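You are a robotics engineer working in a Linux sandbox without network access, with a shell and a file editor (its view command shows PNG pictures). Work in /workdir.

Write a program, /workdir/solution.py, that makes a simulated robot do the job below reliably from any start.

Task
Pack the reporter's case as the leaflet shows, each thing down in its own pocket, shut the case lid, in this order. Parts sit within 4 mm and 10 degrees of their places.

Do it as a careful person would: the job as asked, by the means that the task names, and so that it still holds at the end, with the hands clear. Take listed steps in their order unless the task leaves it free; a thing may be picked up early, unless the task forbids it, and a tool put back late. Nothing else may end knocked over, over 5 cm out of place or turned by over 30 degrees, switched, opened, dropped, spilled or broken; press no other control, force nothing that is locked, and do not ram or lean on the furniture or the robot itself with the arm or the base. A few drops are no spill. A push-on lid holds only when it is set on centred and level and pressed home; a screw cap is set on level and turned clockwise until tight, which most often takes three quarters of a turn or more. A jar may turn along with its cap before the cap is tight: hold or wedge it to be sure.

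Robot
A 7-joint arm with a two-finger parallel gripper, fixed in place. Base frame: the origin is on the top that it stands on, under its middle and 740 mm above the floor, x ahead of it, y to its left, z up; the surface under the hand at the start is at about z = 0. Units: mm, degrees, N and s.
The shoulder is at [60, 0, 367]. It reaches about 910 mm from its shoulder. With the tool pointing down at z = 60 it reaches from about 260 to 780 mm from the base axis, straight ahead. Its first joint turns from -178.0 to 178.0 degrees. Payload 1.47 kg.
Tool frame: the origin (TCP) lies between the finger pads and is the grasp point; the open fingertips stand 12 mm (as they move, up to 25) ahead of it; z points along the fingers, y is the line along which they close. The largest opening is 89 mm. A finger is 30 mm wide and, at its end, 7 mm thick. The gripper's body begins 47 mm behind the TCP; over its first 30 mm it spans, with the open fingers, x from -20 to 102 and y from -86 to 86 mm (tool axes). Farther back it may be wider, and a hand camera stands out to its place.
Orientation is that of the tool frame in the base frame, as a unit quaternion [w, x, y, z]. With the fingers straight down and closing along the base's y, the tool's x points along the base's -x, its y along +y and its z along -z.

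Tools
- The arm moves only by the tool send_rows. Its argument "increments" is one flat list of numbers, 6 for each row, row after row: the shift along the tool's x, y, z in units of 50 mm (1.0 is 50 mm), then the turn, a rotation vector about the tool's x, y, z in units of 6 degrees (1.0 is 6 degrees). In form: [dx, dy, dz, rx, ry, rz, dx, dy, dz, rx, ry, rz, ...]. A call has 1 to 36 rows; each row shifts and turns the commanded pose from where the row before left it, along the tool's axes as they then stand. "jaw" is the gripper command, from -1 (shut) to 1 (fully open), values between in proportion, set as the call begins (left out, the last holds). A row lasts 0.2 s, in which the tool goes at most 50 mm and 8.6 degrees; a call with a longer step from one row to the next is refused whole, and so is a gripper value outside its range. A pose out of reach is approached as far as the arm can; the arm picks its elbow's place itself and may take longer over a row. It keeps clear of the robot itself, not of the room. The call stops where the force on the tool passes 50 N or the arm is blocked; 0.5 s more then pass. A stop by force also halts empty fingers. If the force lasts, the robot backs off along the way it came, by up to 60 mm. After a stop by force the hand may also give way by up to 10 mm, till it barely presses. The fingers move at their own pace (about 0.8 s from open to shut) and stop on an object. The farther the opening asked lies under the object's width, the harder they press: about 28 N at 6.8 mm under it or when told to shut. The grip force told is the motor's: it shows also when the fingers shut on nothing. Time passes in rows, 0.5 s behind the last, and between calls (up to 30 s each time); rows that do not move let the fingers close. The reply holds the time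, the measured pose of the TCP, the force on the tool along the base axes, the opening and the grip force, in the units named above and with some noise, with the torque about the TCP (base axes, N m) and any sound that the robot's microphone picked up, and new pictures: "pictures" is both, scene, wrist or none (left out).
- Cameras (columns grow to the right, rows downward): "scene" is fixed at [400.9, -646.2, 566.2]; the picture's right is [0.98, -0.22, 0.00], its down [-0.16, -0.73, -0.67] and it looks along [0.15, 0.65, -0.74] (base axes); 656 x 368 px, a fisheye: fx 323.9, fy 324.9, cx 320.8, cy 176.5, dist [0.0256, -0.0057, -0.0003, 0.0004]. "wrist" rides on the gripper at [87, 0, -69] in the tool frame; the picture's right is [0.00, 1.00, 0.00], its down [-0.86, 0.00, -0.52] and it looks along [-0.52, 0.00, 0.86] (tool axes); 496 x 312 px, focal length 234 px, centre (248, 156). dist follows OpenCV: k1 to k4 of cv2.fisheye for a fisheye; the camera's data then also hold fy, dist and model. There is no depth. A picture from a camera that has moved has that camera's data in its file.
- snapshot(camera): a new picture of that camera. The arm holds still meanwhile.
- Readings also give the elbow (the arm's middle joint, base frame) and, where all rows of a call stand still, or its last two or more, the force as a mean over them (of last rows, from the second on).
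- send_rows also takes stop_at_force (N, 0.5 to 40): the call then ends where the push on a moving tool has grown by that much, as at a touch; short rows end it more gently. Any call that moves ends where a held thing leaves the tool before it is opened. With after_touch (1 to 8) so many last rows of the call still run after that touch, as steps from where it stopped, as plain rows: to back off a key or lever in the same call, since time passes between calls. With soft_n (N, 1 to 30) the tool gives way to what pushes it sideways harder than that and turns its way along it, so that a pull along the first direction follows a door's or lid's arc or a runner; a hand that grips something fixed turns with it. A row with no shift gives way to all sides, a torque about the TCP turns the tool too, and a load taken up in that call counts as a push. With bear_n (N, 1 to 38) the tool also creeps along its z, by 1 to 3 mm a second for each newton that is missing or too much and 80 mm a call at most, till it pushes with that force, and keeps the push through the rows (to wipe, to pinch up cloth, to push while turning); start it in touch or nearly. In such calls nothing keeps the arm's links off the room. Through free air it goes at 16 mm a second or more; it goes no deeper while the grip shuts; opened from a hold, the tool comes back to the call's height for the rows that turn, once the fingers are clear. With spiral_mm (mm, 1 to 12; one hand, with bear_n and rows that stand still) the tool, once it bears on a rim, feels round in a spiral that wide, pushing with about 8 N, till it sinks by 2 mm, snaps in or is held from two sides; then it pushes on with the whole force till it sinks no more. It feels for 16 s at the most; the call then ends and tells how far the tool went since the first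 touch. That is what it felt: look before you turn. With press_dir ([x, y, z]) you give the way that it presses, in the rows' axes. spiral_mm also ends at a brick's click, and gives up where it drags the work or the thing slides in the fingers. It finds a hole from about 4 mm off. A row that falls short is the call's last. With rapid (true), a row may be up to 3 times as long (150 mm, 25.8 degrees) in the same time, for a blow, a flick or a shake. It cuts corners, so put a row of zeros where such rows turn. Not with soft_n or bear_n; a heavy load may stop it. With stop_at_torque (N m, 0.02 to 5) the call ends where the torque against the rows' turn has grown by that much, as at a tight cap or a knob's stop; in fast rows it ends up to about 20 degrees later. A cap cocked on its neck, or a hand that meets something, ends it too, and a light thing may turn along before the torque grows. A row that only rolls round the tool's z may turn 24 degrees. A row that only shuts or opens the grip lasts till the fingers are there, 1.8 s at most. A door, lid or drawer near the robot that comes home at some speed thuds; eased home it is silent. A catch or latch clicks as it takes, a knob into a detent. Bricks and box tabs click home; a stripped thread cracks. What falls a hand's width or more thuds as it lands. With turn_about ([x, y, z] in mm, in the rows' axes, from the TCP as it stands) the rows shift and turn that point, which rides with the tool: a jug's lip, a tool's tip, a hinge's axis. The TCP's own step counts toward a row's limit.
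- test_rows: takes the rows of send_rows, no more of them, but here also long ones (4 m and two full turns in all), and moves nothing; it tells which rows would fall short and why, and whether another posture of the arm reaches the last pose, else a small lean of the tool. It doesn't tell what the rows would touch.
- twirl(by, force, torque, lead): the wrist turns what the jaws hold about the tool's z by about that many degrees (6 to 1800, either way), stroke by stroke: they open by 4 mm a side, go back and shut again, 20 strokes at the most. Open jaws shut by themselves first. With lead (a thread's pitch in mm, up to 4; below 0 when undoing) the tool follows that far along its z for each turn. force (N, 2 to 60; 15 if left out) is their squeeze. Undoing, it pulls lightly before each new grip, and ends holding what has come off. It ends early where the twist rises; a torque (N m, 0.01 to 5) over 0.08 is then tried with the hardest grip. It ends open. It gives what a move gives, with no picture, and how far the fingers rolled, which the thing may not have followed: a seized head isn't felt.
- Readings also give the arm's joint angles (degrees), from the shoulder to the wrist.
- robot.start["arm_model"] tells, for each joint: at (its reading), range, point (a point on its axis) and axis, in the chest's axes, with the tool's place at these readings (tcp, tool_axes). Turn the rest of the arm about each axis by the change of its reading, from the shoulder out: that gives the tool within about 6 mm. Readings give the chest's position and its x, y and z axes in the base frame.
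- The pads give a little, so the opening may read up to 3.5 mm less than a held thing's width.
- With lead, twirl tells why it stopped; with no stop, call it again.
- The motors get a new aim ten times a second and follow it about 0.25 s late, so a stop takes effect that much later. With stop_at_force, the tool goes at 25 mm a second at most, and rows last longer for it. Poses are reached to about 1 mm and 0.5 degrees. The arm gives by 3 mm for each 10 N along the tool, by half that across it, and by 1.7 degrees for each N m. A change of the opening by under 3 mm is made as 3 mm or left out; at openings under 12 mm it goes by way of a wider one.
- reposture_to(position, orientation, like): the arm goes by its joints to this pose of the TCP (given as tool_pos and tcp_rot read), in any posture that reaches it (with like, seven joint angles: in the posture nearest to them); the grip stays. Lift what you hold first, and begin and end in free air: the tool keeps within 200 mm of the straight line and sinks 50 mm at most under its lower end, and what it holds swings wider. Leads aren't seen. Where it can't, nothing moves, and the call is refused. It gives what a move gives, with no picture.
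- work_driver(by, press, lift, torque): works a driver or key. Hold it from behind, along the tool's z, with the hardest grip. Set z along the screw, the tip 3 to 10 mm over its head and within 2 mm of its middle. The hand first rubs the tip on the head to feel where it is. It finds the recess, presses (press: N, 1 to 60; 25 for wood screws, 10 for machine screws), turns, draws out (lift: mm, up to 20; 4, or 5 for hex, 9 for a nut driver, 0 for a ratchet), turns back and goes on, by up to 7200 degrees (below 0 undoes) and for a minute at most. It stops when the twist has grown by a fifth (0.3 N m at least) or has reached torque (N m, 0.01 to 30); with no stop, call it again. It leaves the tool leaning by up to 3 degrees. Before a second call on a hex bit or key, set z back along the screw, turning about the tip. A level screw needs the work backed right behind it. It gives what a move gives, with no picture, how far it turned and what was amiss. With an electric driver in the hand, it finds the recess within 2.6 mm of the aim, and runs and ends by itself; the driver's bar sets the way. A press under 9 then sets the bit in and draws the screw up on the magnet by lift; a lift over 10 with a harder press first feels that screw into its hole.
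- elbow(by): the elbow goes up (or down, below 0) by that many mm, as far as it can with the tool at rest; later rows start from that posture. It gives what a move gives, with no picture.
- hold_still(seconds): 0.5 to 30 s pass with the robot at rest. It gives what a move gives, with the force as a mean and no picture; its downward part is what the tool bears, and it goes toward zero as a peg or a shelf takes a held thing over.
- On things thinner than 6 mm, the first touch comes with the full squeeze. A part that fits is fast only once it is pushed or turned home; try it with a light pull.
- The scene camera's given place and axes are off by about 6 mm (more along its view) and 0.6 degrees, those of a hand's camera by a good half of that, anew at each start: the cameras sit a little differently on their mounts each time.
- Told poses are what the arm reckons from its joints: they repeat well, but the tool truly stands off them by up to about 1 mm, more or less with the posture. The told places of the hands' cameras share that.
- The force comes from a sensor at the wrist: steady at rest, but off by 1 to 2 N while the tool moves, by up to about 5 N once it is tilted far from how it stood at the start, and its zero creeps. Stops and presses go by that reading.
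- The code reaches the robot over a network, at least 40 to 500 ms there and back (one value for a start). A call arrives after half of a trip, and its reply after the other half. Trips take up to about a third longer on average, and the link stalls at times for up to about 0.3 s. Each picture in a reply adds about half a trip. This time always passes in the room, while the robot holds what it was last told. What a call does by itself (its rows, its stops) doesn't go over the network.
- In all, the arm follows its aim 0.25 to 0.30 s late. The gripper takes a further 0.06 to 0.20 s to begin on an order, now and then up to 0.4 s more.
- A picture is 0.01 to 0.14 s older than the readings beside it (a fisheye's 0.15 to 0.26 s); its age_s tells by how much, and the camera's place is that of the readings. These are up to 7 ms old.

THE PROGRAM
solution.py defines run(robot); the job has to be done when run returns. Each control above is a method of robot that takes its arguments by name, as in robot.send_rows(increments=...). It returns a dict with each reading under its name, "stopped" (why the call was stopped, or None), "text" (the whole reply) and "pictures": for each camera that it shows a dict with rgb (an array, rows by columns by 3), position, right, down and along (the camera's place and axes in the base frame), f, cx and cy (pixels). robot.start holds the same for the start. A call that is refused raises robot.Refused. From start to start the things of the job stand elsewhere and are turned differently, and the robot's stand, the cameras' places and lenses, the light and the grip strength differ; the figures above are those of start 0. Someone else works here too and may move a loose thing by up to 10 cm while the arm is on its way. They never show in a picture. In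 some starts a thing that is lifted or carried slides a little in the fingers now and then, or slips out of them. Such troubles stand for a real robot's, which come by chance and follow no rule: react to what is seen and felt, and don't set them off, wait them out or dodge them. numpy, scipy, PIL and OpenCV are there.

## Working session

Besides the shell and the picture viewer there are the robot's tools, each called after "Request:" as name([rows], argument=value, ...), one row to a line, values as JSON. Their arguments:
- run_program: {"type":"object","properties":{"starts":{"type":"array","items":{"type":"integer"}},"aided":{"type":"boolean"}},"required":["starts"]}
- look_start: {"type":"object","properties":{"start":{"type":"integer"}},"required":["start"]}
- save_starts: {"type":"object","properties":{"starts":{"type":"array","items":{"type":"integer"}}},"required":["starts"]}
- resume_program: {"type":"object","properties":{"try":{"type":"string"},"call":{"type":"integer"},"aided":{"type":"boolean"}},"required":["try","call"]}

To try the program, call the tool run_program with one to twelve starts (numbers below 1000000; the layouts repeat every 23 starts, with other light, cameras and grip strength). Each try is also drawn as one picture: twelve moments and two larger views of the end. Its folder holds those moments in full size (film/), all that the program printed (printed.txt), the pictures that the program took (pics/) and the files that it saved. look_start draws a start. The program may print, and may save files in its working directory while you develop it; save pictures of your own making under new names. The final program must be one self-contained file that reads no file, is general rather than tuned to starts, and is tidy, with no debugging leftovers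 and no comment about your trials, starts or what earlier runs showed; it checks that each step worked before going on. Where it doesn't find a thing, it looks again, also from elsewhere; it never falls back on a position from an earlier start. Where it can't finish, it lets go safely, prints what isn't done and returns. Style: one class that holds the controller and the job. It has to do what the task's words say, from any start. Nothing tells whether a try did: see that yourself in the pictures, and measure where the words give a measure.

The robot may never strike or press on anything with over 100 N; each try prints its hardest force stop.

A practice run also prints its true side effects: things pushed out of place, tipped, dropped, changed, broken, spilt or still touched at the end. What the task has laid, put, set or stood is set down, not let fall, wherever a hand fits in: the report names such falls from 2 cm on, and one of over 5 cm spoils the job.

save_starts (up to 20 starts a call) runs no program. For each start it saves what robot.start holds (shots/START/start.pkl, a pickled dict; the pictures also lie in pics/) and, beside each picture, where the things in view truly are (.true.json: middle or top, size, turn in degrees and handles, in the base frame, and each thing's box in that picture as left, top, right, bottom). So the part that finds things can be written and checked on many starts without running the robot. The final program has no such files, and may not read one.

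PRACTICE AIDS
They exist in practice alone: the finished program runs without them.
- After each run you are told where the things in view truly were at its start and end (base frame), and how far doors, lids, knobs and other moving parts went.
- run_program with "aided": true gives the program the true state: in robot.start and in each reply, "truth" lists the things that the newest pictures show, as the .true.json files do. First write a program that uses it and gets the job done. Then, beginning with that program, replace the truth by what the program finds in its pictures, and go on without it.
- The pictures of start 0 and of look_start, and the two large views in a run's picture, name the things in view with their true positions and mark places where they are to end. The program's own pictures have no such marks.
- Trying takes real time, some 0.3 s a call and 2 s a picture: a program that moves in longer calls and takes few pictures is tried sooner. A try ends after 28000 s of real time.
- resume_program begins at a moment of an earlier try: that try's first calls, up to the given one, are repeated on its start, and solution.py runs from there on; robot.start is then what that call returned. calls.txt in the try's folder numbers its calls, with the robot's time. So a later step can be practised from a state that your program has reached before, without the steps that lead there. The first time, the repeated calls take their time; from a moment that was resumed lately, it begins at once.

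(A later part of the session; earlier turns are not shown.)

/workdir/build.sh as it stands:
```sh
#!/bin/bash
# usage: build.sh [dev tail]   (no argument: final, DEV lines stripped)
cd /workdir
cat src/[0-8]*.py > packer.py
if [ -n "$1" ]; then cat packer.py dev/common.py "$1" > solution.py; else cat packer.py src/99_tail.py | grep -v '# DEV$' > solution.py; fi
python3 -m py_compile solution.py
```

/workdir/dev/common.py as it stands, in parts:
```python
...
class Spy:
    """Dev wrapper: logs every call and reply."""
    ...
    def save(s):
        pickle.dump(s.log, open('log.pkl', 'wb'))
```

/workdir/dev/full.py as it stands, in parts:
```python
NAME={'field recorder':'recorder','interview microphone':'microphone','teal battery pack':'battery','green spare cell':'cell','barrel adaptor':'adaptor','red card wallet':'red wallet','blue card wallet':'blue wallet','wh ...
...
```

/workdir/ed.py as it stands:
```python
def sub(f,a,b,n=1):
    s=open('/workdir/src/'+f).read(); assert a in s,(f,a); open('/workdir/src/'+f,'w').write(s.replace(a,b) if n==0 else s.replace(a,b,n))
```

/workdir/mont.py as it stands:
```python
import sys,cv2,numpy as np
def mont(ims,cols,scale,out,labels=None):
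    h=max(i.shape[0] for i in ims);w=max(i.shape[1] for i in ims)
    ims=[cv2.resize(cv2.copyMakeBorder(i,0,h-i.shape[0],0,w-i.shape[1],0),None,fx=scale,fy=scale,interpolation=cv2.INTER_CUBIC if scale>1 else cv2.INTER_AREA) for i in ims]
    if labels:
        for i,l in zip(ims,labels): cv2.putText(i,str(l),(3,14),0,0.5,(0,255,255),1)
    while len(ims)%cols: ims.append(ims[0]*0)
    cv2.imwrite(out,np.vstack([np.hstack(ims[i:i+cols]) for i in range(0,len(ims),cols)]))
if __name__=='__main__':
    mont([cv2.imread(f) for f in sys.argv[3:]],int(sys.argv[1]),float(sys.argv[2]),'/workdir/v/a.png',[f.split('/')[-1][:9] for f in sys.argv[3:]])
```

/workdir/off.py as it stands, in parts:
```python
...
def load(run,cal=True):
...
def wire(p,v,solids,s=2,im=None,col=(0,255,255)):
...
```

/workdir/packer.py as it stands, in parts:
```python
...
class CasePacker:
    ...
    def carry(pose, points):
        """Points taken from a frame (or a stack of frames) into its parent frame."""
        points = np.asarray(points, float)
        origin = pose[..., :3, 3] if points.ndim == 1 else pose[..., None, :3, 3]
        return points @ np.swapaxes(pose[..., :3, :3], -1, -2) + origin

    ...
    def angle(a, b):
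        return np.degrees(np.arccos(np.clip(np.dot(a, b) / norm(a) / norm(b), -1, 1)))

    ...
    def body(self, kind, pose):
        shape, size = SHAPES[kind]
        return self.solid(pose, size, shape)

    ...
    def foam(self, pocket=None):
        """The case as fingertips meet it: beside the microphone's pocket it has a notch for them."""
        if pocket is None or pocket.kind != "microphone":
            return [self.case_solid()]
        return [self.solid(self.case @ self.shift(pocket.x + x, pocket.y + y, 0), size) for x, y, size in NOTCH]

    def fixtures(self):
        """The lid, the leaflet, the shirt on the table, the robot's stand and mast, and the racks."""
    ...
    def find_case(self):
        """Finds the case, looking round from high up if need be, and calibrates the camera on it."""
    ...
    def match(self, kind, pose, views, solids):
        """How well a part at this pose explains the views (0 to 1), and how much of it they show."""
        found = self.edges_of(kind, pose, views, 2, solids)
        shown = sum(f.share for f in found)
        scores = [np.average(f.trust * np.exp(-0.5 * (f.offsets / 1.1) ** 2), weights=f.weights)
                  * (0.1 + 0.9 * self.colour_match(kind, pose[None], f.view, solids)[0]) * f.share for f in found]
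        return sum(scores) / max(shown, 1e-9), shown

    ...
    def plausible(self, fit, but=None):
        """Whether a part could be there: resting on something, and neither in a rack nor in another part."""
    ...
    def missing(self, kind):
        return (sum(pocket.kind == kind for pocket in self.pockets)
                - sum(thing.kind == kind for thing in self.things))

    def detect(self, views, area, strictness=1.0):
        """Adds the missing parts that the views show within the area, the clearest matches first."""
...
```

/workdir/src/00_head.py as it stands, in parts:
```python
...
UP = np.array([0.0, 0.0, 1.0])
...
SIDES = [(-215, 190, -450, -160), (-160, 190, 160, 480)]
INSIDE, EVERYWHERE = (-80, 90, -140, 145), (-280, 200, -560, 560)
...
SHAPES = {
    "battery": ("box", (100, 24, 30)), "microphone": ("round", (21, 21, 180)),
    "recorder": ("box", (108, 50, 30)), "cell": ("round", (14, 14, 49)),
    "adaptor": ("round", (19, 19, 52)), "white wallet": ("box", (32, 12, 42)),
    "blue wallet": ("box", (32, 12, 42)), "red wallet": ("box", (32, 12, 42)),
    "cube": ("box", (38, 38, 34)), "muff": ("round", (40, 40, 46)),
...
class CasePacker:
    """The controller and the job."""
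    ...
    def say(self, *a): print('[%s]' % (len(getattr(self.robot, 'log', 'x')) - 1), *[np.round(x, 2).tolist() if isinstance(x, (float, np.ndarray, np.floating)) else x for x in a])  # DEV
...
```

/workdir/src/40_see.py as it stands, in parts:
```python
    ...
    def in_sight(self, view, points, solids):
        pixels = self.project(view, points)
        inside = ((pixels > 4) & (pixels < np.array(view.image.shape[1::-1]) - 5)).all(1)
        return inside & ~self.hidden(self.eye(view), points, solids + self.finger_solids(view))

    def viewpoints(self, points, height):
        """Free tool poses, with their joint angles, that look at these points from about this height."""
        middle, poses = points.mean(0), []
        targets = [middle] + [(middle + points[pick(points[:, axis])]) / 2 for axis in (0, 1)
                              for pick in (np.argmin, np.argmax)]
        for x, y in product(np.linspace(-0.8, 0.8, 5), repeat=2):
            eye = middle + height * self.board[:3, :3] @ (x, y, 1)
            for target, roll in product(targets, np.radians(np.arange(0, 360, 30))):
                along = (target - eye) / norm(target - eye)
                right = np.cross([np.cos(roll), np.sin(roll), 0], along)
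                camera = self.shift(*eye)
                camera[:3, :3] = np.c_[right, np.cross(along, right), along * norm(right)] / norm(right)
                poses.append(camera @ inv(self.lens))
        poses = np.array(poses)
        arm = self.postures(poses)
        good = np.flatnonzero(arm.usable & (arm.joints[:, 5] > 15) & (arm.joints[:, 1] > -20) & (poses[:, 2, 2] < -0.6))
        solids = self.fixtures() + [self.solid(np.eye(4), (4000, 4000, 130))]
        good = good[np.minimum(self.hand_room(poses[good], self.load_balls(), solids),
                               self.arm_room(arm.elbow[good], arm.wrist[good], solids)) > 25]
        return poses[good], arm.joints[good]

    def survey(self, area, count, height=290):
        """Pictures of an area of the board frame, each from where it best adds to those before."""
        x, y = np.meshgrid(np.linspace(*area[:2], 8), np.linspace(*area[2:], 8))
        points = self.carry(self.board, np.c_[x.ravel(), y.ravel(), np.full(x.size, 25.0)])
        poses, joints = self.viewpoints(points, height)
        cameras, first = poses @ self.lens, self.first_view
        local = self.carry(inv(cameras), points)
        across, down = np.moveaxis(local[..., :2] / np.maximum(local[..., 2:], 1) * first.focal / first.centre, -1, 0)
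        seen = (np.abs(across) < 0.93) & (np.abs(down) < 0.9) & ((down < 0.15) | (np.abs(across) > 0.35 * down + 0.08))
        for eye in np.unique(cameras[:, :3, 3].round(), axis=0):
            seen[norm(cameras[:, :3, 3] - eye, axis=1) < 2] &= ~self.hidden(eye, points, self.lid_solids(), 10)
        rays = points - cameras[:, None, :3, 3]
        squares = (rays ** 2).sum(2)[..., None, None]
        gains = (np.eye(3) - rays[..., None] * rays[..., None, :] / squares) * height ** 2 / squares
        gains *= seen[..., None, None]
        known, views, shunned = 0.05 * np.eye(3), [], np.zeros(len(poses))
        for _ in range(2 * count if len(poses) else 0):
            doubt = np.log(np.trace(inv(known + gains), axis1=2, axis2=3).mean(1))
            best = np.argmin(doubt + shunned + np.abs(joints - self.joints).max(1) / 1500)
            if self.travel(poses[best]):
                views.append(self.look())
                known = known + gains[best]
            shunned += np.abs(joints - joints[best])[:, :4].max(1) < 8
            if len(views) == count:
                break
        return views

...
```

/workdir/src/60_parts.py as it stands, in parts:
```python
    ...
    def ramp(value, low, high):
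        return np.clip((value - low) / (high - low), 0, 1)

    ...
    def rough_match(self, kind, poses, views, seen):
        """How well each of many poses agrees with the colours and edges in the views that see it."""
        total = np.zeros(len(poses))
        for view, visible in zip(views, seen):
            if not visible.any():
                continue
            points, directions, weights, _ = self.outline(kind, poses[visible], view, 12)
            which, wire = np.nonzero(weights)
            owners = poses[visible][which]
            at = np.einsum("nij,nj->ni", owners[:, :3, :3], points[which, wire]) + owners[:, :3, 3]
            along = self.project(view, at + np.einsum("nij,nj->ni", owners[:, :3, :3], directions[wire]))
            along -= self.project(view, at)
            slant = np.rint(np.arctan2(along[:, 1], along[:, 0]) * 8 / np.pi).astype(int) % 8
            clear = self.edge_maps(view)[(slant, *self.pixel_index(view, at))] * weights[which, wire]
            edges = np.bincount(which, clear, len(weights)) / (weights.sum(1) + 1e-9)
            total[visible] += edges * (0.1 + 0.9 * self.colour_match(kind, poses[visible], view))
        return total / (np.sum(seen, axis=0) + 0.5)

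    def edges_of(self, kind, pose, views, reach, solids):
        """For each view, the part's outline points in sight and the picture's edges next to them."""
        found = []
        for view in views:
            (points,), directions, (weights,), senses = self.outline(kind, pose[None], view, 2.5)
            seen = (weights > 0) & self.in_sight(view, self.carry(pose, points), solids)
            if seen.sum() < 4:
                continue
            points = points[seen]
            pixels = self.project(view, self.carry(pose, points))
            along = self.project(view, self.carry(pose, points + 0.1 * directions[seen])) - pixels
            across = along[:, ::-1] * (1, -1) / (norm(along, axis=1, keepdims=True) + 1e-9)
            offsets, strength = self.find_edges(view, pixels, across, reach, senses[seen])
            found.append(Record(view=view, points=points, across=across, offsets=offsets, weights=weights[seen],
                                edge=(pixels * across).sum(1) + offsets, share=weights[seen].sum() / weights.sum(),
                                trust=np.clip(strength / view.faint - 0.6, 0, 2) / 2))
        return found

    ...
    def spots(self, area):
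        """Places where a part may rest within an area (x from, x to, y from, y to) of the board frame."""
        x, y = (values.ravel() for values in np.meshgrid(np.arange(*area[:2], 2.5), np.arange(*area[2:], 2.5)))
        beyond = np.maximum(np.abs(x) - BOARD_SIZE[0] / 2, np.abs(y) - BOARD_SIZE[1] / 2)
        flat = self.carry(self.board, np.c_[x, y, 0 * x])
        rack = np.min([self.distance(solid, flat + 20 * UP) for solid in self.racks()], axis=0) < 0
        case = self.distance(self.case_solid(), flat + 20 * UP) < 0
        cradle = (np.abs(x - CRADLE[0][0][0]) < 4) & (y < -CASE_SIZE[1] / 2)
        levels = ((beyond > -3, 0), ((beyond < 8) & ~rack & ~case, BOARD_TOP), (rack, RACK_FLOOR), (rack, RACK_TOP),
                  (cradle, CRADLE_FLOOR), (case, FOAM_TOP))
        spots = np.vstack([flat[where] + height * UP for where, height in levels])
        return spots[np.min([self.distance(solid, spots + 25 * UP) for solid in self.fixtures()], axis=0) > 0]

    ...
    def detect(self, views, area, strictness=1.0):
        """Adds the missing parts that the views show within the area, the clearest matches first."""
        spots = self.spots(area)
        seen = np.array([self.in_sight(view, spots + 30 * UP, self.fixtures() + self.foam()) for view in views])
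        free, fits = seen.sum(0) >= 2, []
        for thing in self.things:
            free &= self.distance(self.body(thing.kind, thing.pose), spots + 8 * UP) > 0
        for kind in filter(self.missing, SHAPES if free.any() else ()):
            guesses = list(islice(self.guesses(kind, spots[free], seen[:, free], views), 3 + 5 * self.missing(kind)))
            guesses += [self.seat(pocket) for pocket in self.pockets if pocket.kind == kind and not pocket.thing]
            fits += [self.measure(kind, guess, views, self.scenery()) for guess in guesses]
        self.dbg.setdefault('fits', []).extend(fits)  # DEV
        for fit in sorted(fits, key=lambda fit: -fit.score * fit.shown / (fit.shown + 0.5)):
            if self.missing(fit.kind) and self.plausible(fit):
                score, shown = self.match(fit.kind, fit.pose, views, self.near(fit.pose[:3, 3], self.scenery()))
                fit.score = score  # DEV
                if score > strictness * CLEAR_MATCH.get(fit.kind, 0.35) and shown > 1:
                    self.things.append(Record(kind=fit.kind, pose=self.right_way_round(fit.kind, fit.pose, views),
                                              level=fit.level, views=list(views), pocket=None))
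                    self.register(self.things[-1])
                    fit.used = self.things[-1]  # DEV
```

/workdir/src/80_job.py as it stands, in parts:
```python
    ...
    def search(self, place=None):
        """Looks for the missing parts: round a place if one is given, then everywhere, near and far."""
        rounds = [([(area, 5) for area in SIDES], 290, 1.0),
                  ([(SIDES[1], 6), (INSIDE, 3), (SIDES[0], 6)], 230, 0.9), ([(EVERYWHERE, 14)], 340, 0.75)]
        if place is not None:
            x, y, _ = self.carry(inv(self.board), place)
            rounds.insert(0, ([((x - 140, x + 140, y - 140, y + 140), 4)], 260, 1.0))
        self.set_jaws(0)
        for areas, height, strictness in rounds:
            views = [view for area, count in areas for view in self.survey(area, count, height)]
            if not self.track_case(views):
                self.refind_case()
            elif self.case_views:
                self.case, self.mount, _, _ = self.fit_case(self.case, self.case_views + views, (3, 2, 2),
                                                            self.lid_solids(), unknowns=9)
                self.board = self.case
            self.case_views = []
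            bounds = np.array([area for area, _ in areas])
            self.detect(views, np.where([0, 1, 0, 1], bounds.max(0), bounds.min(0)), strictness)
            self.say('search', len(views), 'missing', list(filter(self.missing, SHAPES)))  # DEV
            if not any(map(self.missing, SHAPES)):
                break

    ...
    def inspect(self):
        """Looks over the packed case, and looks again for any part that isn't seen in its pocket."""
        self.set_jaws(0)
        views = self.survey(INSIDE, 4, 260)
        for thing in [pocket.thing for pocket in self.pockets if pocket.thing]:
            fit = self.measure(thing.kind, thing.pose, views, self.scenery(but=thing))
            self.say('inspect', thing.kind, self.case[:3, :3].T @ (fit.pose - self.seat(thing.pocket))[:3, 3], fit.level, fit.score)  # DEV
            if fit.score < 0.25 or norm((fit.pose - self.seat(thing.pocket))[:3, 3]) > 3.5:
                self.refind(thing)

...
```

```bash
cd /workdir && cat > sy.sh <<'E'
#!/bin/bash
# sy.sh RUNDIR from to
grep -v 'STOP.*row [0-9]*: touch' runs/$1/say.txt | awk -v a=$2 -v b=$3 '{ if (match($0,/[0-9]+/)) {n=substr($0,RSTART,RLENGTH)+0; if (n>=a && n<=b) print} }' | cut -c1-${4:-150}
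E
chmod +x sy.sh; echo START0; ./sy.sh 011_start0 56 60; ./sy.sh 011_start0 117 136;  grep -n 'take' runs/011_start0/say.txt | cut -c1-100; ./sy.sh 011_start0 330 352 250; echo START12; grep 'take' runs/011_start12/say.txt | grep -v 'pocket lean [0-9]\.' | cut -c1-100; grep -A22 -m1 'take recorder' runs/011_start12/say.txt | grep -v STOP | cut -c1-150; tail -12 runs/011_start12/say.txt | cut -c1-150; echo START1;  grep -A32 -m1 'take recorder' runs/011_start1/say.txt | grep -v STOP | cut -c1-150
```

```text
START0
[58]  case [-0.06, -0.15] -0.08 0.86 2546
[58] search 15 missing ['recorder', 'adaptor', 'white wallet']
[117]  seen [0.36, -0.19, 0.0] -0.0 score 0.65 0.5
[117] NO PLAN recorder
[117] NO PLAN recorder
[117] take cell cost 10.3 to pocket lean 0.0 0.0
[120]  seen [-0.54, -0.64, 0.0] 0.0 score 0.66 1.0
[123]  grip 13.5 [-0.2, -0.3, 0.8]
  #125 STOP reposture_to  thing left the tool [1.6, 0.9, 0.3]
  #125 heard: thud
[125]  NO WAY
[125]  LOST 0.0
[125] REFIND cell
[134]  case [-0.01, 0.03] -0.1 0.9 566
[134] search 4 missing []
[134]  found []
[134] take cell cost 10.3 to pocket lean 0.0 0.0
8:[88] take battery cost 7.8 to pocket lean 0.0 0.0
16:[103] take microphone cost 28.68 to pocket lean 0.0 0.0
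26:[117] take cell cost 10.3 to pocket lean 0.0 0.0
37:[134] take cell cost 10.3 to pocket lean 0.0 0.0
45:[148] take cell cost 9.75 to pocket lean 0.0 0.0
53:[162] take cell cost 9.18 to pocket lean 0.0 0.0
61:[176] take cell cost 9.05 to pocket lean 0.0 0.0
69:[192] take adaptor cost 10.21 to pocket lean 7.5 7.5
77:[206] take adaptor cost 11.57 to pocket lean 7.5 7.5
85:[220] take adaptor cost 18.67 to pocket lean 7.5 7.5
93:[234] take white wallet cost 9.65 to pocket lean 0.0 0.0
101:[248] take blue wallet cost 44.64 to [70.0, 235.0, 31.0] lean 30.0 60.0
108:[262] take blue wallet cost 10.26 to pocket lean 7.5 7.5
116:[277] take red wallet cost 33.75 to [70.0, 235.0, 31.0] lean 45.0 45.0
122:[292] take red wallet cost 9.71 to pocket lean 7.5 7.5
130:[307] take cube cost 10.73 to pocket lean 7.5 7.5
138:[321] take muff cost 17.41 to pocket lean 0.0 0.0
165:[430] take pod cost 22.33 to pocket lean 7.5 7.5
173:[445] take tape cost 27.47 to pocket lean 7.5 7.5
199:[489] take recorder cost 16.53 to pocket lean 7.5 7.5
[330]  in hand None [0.01, 0.64, 2.68] [0.0, -11.12, -0.0] [0.34, 0.38, 0.4, 0.38]
[330]  case [-0.8, 0.18] -0.27 0.93 71
[332]  in hand None [-0.0, -0.63, -0.0] [0.0, 0.0, 0.0] [0.48, 0.43, 0.39, 0.27]
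[332]  case [0.06, -0.1] -0.21 0.98 50
[334]  tap 0 off [1.93, -1.23, 10.05] [0.2, 0.0, 0.0] 30.3
[335]  in hand None [0.18, -0.89, -0.99] [0.0, -0.38, -0.0] [0.58, 0.73, 0.4, 0.29]
[339]  tap 1 off [3.18, -0.81, 7.42] [-0.2, 0.2, 0.1] 30.0
[340]  LOST 30.0
[340] REFIND muff
[349]  case [0.42, 0.2] 0.27 0.8 239
[349] search 4 missing ['muff']
[351] REFUSED [-39.1, 21.0, -0.8, 101.7, -16.8, 51.0, -120.1] [-94.23, 57.12, 0.0, 50.34, 48.47, 85.04, -15.81] it found no way there; nothing moved
START12
[408] take recorder cost 50.29 to [40.0, -235.0, 25.0] lean 23.51 23.51
[408] take recorder cost 50.29 to [40.0, -235.0, 25.0] lean 23.51 23.51
[411]  seen [-0.68, 0.16, 0.0] 0.15 score 0.89 0.96
[414]  grip 52.0 [0.7, 0.8, 0.1]
[417]  in hand None [-3.11, -0.12, 5.24] [-5.37, -6.69, -3.08] [0.27, 0.68, 0.68, 0.58]
[421]  in hand None [0.0, 0.02, 0.0] [0.0, 0.0, 0.0] [0.91, 0.79, 0.79, 0.79]
[423]  tap 0 off [0.82, 0.78, 0.47] [0.0, 0.1, -1.8] 50.0
[426]  seen [0.25, 0.17, 0.0] -0.12 score 0.88 1.0
[426] take recorder cost 7.27 to pocket lean 0.0 0.0
[430]  seen [-0.3, -0.14, 0.0] 0.04 score 0.89 1.0
[433]  grip 50.0 [0.3, 0.7, 0.3]
[436]  in hand None [-0.0, 0.09, 0.0] [0.0, 0.0, 0.0] [0.83, 0.72, 0.35, -0.02]
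[436]  case [0.09, 0.49] -0.12 1.0 14
[438]  tap 0 off [-0.16, 0.28, -0.3] [-0.2, 0.2, -2.1] 50.0
[441]  seen [0.35, -0.01, 0.0] 0.11 score 0.79 0.95
[450] inspect battery [-0.76, -1.23, -1.64] False 0.83
[450] inspect microphone [0.87, -0.05, 0.0] True 0.76
[450] inspect recorder [0.33, -0.25, 0.0] True 0.7
[450] inspect cell [-0.59, 0.02, 0.0] True 0.43
[450] inspect cell [-0.37, 0.19, 0.0] True 0.62
[450] inspect cell [0.13, 0.26, 0.0] True 0.67
[450] inspect cell [-0.78, 0.81, 0.0] True 0.58
[450] inspect adaptor [-0.53, 0.13, 0.0] True 0.68
[450] inspect white wallet [0.46, -0.48, -2.34] False 0.8
[450] inspect blue wallet [-1.57, -0.62, -2.35] False 0.89
[450] inspect red wallet [-1.39, -0.66, -2.35] False 0.93
[450] inspect cube [0.03, -0.28, 0.0] True 0.93
[450] inspect muff [-0.9, -0.11, -2.63] False 0.93
[450] inspect pod [-1.35, -0.38, 0.0] True 0.85
[450] inspect tape [0.58, -1.09, 0.0] True 0.88
  #456 STOP send_rows in row 23: touch [0.1, -0.3, 3.6]
  #458 STOP send_rows in row 13: touch [0.1, 0.1, 1.3]
[458] lid 12 gap 2.44
The case is packed and shut.
START1
[398] take recorder cost 35.95 to [55.0, -280.0, 25.0] lean 10.25 10.25
[401]  seen [0.2, -0.04, 0.0] -0.01 score 0.83 1.0
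[404]  grip 52.5 [0.6, -1.3, -0.7]
[407]  in hand None [0.0, -0.26, 0.0] [0.0, 0.0, 0.0] [0.81, 0.75, 0.41, 0.25]
[409]  tap 0 off [-0.1, 0.29, 0.48] [0.2, -0.5, -2.6] 51.9
[412]  seen [-0.18, -0.32, 0.0] 0.07 score 0.83 1.0
[412] take recorder cost 7.27 to pocket lean 0.0 0.0
[415]  seen [-0.24, -0.12, 0.0] 0.05 score 0.83 1.0
[418]  grip 49.9 [0.0, -0.8, -0.4]
[421]  in hand None [0.0, -0.01, 0.5] [-0.0, 0.05, -0.0] [0.66, 0.68, 0.68, 0.24]
[421]  case [-0.27, -0.72] 0.3 1.0 14
[423]  tap 0 off [-0.2, -0.26, 11.9] [0.0, -0.9, -2.5] 49.9
[424]  in hand None [0.0, -0.02, 0.0] [0.0, 0.0, 0.0] [0.65, 0.46, 0.46, 0.23]
[424]  in hand 48.0 [3.53, -0.24, -2.05] [0.0, -0.78, -0.0] [0.4, 0.42, 0.01, 0.51]
[427]  tap 1 off [0.61, -1.19, 13.79] [0.8, -2.1, -2.1] 49.9
[428]  in hand None [-0.0, 0.13, 0.2] [-0.0, -1.03, 0.0] [0.48, 0.55, 0.38, -0.05]
[428]  in hand 48.0 [0.63, -0.26, -0.29] [0.0, 0.0, 0.0] [0.56, 0.53, 0.49, 0.39]
[431]  tap 2 off [-0.39, -0.81, 15.29] [0.2, -1.2, -2.2] 49.9
[432]  in hand None [0.01, -0.2, -0.58] [0.0, -1.62, 0.0] [0.35, 0.47, 0.32, -0.01]
[432]  in hand 48.0 [-3.29, 0.38, 1.33] [0.0, -1.25, -0.0] [0.47, 0.49, 0.71, 0.0]
[435]  tap 3 off [0.82, -1.45, 13.04] [-0.1, -0.9, -2.4] 49.9
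[436]  in hand None [-0.0, 0.03, 0.11] [-0.0, 1.36, -0.0] [0.63, 0.71, 0.41, 0.13]
[436]  in hand 48.0 [-0.09, 0.04, -1.0] [0.0, 0.0, 0.0] [0.61, 0.6, 0.09, 0.53]
[439]  tap 4 off [0.19, 1.38, 1.84] [-0.2, -0.9, -2.6] 49.9
[442]  seen [-0.07, -0.29, 0.0] -0.02 score 0.87 0.95
[451] inspect battery [-0.02, -0.7, 0.0] True 0.83
[451] inspect microphone [1.25, 0.6, 0.0] True 0.81
```

```bash
cd /workdir && export OMP_NUM_THREADS=1 && grep -h 'search' runs/011_start{0,12,1}/say.txt | cut -c1-100; python3 - <<'E'
import pickle
L=pickle.load(open('/workdir/v/layouts.pkl','rb'));print(type(L),len(L));x=L[0];print(type(x),[type(a) for a in x]);print(str(x)[:900])
E
cat > t_det.py <<'E'
"""t_det.py RUNGLOB... : first-survey detection vs truth"""
from off import *
import sys
from multiprocessing import Pool
cv2.setNumThreads(1)
def one(r):
    p,V,T=load(r);t0=time.time();p.dbg={};views=V[4:14]
    p.detect(views,(-215,190,-450,480))
    T=[t for v in V[:14] for t in v.truth or []]
    s=r.split('/')[-1]+' %.0fs '%(time.time()-t0)
    for k in SHAPES:
        tr=[np.array(t['centre']) for t in T if NAME.get(t['name'])==k]
        F=[f for f in p.dbg['fits'] if f.kind==k]
        used=[f for f in F if hasattr(f,'used')]
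        rest=max([f.score for f in F if p.plausible(f)]+[0])
        s+=k[:4]+':'
        for f in used:
            e=min([norm(f.pose[:3,3]-c) for c in tr]+[999])
            s+='%d%s%s,'%(f.score*100,'' if e<1.7 or e==999 else '(E%.1f)'%e if e<25 else '(BAD)','' if f.level else 't%d'%p.angle(f.used.pose[:3,2],UP))
            if k in('battery','recorder') and tr:
                y=[t['yaw'] for t in T if NAME.get(t['name'])==k][0];d=(np.degrees(np.arctan2(*f.used.pose[1::-1,0]))-y+180)%360-180
                if abs(d)>1: s+='(yaw%.0f)'%d
            if f.used.pose[2,2]<-.5: s+='(UPSIDE)'
        s+=('MISS' if p.missing(k) else '')+'/%d '%(rest*100)
    so=[p.body(t.kind,t.pose) for t in p.things]
    mont([wire(p,v,so,1.0) for v in views],4,1,r+'/det.png')
    return s
if __name__=='__main__':
    R=[r for a in sys.argv[1:] for r in sorted(glob.glob('runs/'+a))]
    with Pool(2) as P:
        for s in P.imap(one,R): print(s,flush=True)
E
grep -h '^NAME' dev/full.py >> off.py; python3 t_det.py '011*'
```

```text
[28] search 10 missing ['recorder', 'adaptor', 'white wallet']
[58] search 15 missing ['recorder', 'adaptor', 'white wallet']
[88] search 14 missing ['recorder']
[134] search 4 missing []
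[349] search 4 missing ['muff']
[369] search 10 missing ['muff']
[400] search 15 missing ['muff']
[430] search 14 missing ['muff']
[489] search 10 missing []
[28] search 10 missing ['recorder', 'white wallet', 'cube', 'tape']
[59] search 15 missing ['recorder', 'white wallet']
[87] search 14 missing ['recorder']
[349] search 10 missing ['recorder']
[380] search 15 missing ['recorder']
[408] search 14 missing []
[28] search 10 missing ['recorder']
[58] search 15 missing ['recorder']
[88] search 14 missing ['recorder']
[322] search 4 missing ['recorder']
[342] search 10 missing []
<class 'dict'> 23
<class 'tuple'> [<class 'numpy.ndarray'>, <class 'list'>]
(array([[   1.,    0.,    0.,  385.],
       [   0.,    1.,    0., -235.],
       [   0.,    0.,    1.,    0.],
       [   0.,    0.,    0.,    1.]]), [('recorder', {'name': 'field recorder', 'centre': [500.0, -604.0, 25.0], 'size': [108.0, 50.0, 30.0], 'yaw': -82.0, 'tilt': 0, 'foot_top_z': [10.0, 40.0], 'box': [46, 109, 111, 142]}), ('microphone', {'name': 'interview microphone', 'centre': [329.0, -520.0, 26.0], 'size': [180.0, 21.0, 21.0], 'yaw': 90.0, 'tilt': 7, 'foot_top_z': [15.0, 38.0], 'box': [34, 28, 145, 42]}), ('battery', {'name': 'teal battery pack', 'centre': [392.0, -456.0, 25.0], 'size': [100.0, 24.0, 30.0], 'yaw': -68.0, 'tilt': 0, 'foot_top_z': [10.0, 40.0], 'box': [109, 55, 164, 90]}), ('cell', {'name': 'green spare cell', 'centre': [216.0, -454.0, 25.0], 'size': [14.0, 14.0, 49.0], 'yaw': -16.0, 'tilt': 0, 'foot_top_z': [0.0, 49.0]}), ('cell', {'name': 'green spare cel
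011_start0 53s batt:61,(yaw-2)/4 micr:67,/22 reco:MISS/12 cell:60,68,60,43,/21 adap:50,MISS/42 whit:MISS/54 blue:90,/4 red :87,/3 cube:75,/30 muff:86,/4 pod:80,/4 tape:69,/21 
011_start1 52s batt:51,(yaw-1)/4 micr:60,/28 reco:MISS/25 cell:64,62,65,52,/26 adap:62,68,61,/52 whit:86,/47 blue:83,/6 red :90,/4 cube:81,/28 muff:91,/6 pod:84,/4 tape:83,/20 
011_start12 52s batt:80,/3 micr:81,/30 reco:MISS/25 cell:79,83,66,55,/41 adap:71,59,62,/19 whit:MISS/51 blue:86,/30 red :91,/25 cube:MISS/61 muff:69,/4 pod:83,/4 tape:MISS/12 
011_start3 52s batt:65,/6 micr:69,/49 reco:65,/35 cell:67,68,69,63,/6 adap:69,70,57,/59 whit:85,/47 blue:89,/24 red :84,/32 cube:93,/29 muff:88,/6 pod:86t31,/4 tape:88,/20 
```

View /workdir/runs/011_start0/det.png

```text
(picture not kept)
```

```bash
cd /workdir && export OMP_NUM_THREADS=1 && python3 - <<'E'
from ed import sub
sub('00_head.py','73, 26)','73, 24)',0)
s=open('src/40_see.py').read()
a=s.index('    def viewpoints'); b=s.index('                along = (target - eye)')
s=s[:a]+'''    def clarity(self, view, points):
        """How much a view counts for points, from 1 for near ones to 0 for those too far off to make out."""
        return self.ramp(norm(points - self.eye(view), axis=-1), 500, 240)

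    def viewpoints(self, area, height):
        """Free tool poses, with their joint angles, that look at an area of the board frame from this height."""
        middle, poses = self.carry(self.board, (np.mean(area[:2]), np.mean(area[2:]), 0)), []
        extent = self.board[:3, :2] * np.maximum((np.ptp(area[:2]) / 2, np.ptp(area[2:]) / 2), 0.45 * height)
        for place in product(np.linspace(-1, 1, 5), repeat=2):
            eye = middle + extent @ place + height * UP
            targets = [middle + extent @ (0.4 * np.add(place, aside)) for aside in ((1, 0), (-1, 0), (0, 1), (0, -1))]
            for target, roll in product([middle] + targets, np.radians(np.arange(0, 360, 30))):
'''+s[b:]
s=s.replace('self.viewpoints(points, height)','self.viewpoints(area, height)').replace('def survey(self, area, count, height=290)','def survey(self, area, count, height)')
s=s.replace('* height ** 2 / squares','* (height ** 2 / squares) ** 2').replace('known, views, shunned = 0.05 * np.eye(3)','known, views, shunned = 0.15 * np.eye(3)')
open('src/40_see.py','w').write(s)
sub('60_parts.py','''        for view in views:
            (points,), directions, (weights,), senses''','''        for view in views:
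            clarity = self.clarity(view, pose[:3, 3])
            if not clarity:
                continue
            (points,), directions, (weights,), senses''')
sub('60_parts.py','''                                edge=(pixels * across).sum(1) + offsets, share=weights[seen].sum() / weights.sum(),
                                trust=np.clip(strength / view.faint - 0.6, 0, 2) / 2))''','''                                edge=(pixels * across).sum(1) + offsets, trust=self.ramp(strength / view.faint, 0.6, 2.6),
                                share=clarity * weights[seen].sum() / weights.sum()))''')
sub('60_parts.py','''        for view, visible in zip(views, seen):
            if not visible.any():
''','''        for view, clarity in zip(views, seen):
            visible = clarity > 0
            if not visible.any():
''')
sub('60_parts.py','total[visible] += edges * (0.1','total[visible] += clarity[visible] * edges * (0.1')
sub('60_parts.py','(beyond < 8) & ~rack','(beyond < 50) & ~rack')
sub('60_parts.py','''        seen = np.array([self.in_sight(view, spots + 30 * UP, self.fixtures() + self.foam()) for view in views])
        free, fits = seen.sum(0) >= 2, []''','''        seen = np.array([self.in_sight(view, spots + 30 * UP, self.fixtures() + self.foam())
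                         * self.clarity(view, spots + 30 * UP) for view in views])
        free, fits = seen.sum(0) > 1, []''')
sub('80_job.py','''        rounds = [([(area, 5) for area in SIDES], 290, 1.0),
                  ([(SIDES[1], 6), (INSIDE, 3), (SIDES[0], 6)], 230, 0.9), ([(EVERYWHERE, 14)], 340, 0.75)]
''','''        rounds = [([(area, 6) for area in SIDES], 250, 1.0),
                  ([(SIDES[1], 7), (INSIDE, 4), (SIDES[0], 7)], 215, 0.9), ([(EVERYWHERE, 16)], 290, 0.75)]
''')
sub('80_job.py','4)], 260, 1.0))','5)], 235, 1.0))')
sub('80_job.py','self.survey(INSIDE, 4, 260)','self.survey(INSIDE, 4, 240)')
E
cat > dev/collect.py <<'E'
def run(robot):
    robot = Spy(robot); p = CasePacker(robot); p.say = lambda *a: 0
    def detect(*a): raise StopIteration
    p.detect = detect
    try:
        p.find_case(); p.search()
    except StopIteration: pass
    finally:
        robot.save(); pickle.dump((p.board, p.mount), open('cal2.pkl', 'wb'))
E
./build.sh dev/collect.py; python3 t_det.py '011*'
```

```text
011_start0 44s batt:65,(yaw-1)/5 micr:67,/25 reco:50,/2 cell:54,68,67,64,/30 adap:55,53,MISS/43 whit:MISS/47 blue:92,/51 red :87,/34 cube:76,/21 muff:88,/3 pod:80,/4 tape:78,/9 
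011_start1 46s batt:66(E3.6),/5 micr:61,/27 reco:84,/24 cell:64,70,64,43,/24 adap:71,63,MISS/0 whit:90,/49 blue:81,/19 red :88,/1 cube:78,/29 muff:92,/7 pod:82,/6 tape:86,/18 
011_start12 44s batt:76,/4 micr:81,/27 reco:52,/1 cell:77,85,62,48,/3 adap:76,69,66,/13 whit:MISS/47 blue:86,/33 red :91,/7 cube:92,/31 muff:68,/4 pod:84,/7 tape:MISS/16 
011_start3 43s batt:73,/4 micr:70,/63 reco:87,/31 cell:64,74,73,MISS/32 adap:75,75,63,/0 whit:86,/45 blue:88,/0 red :84,/0 cube:93,/4 muff:86,/7 pod:84t31,/6 tape:89,/14 
```

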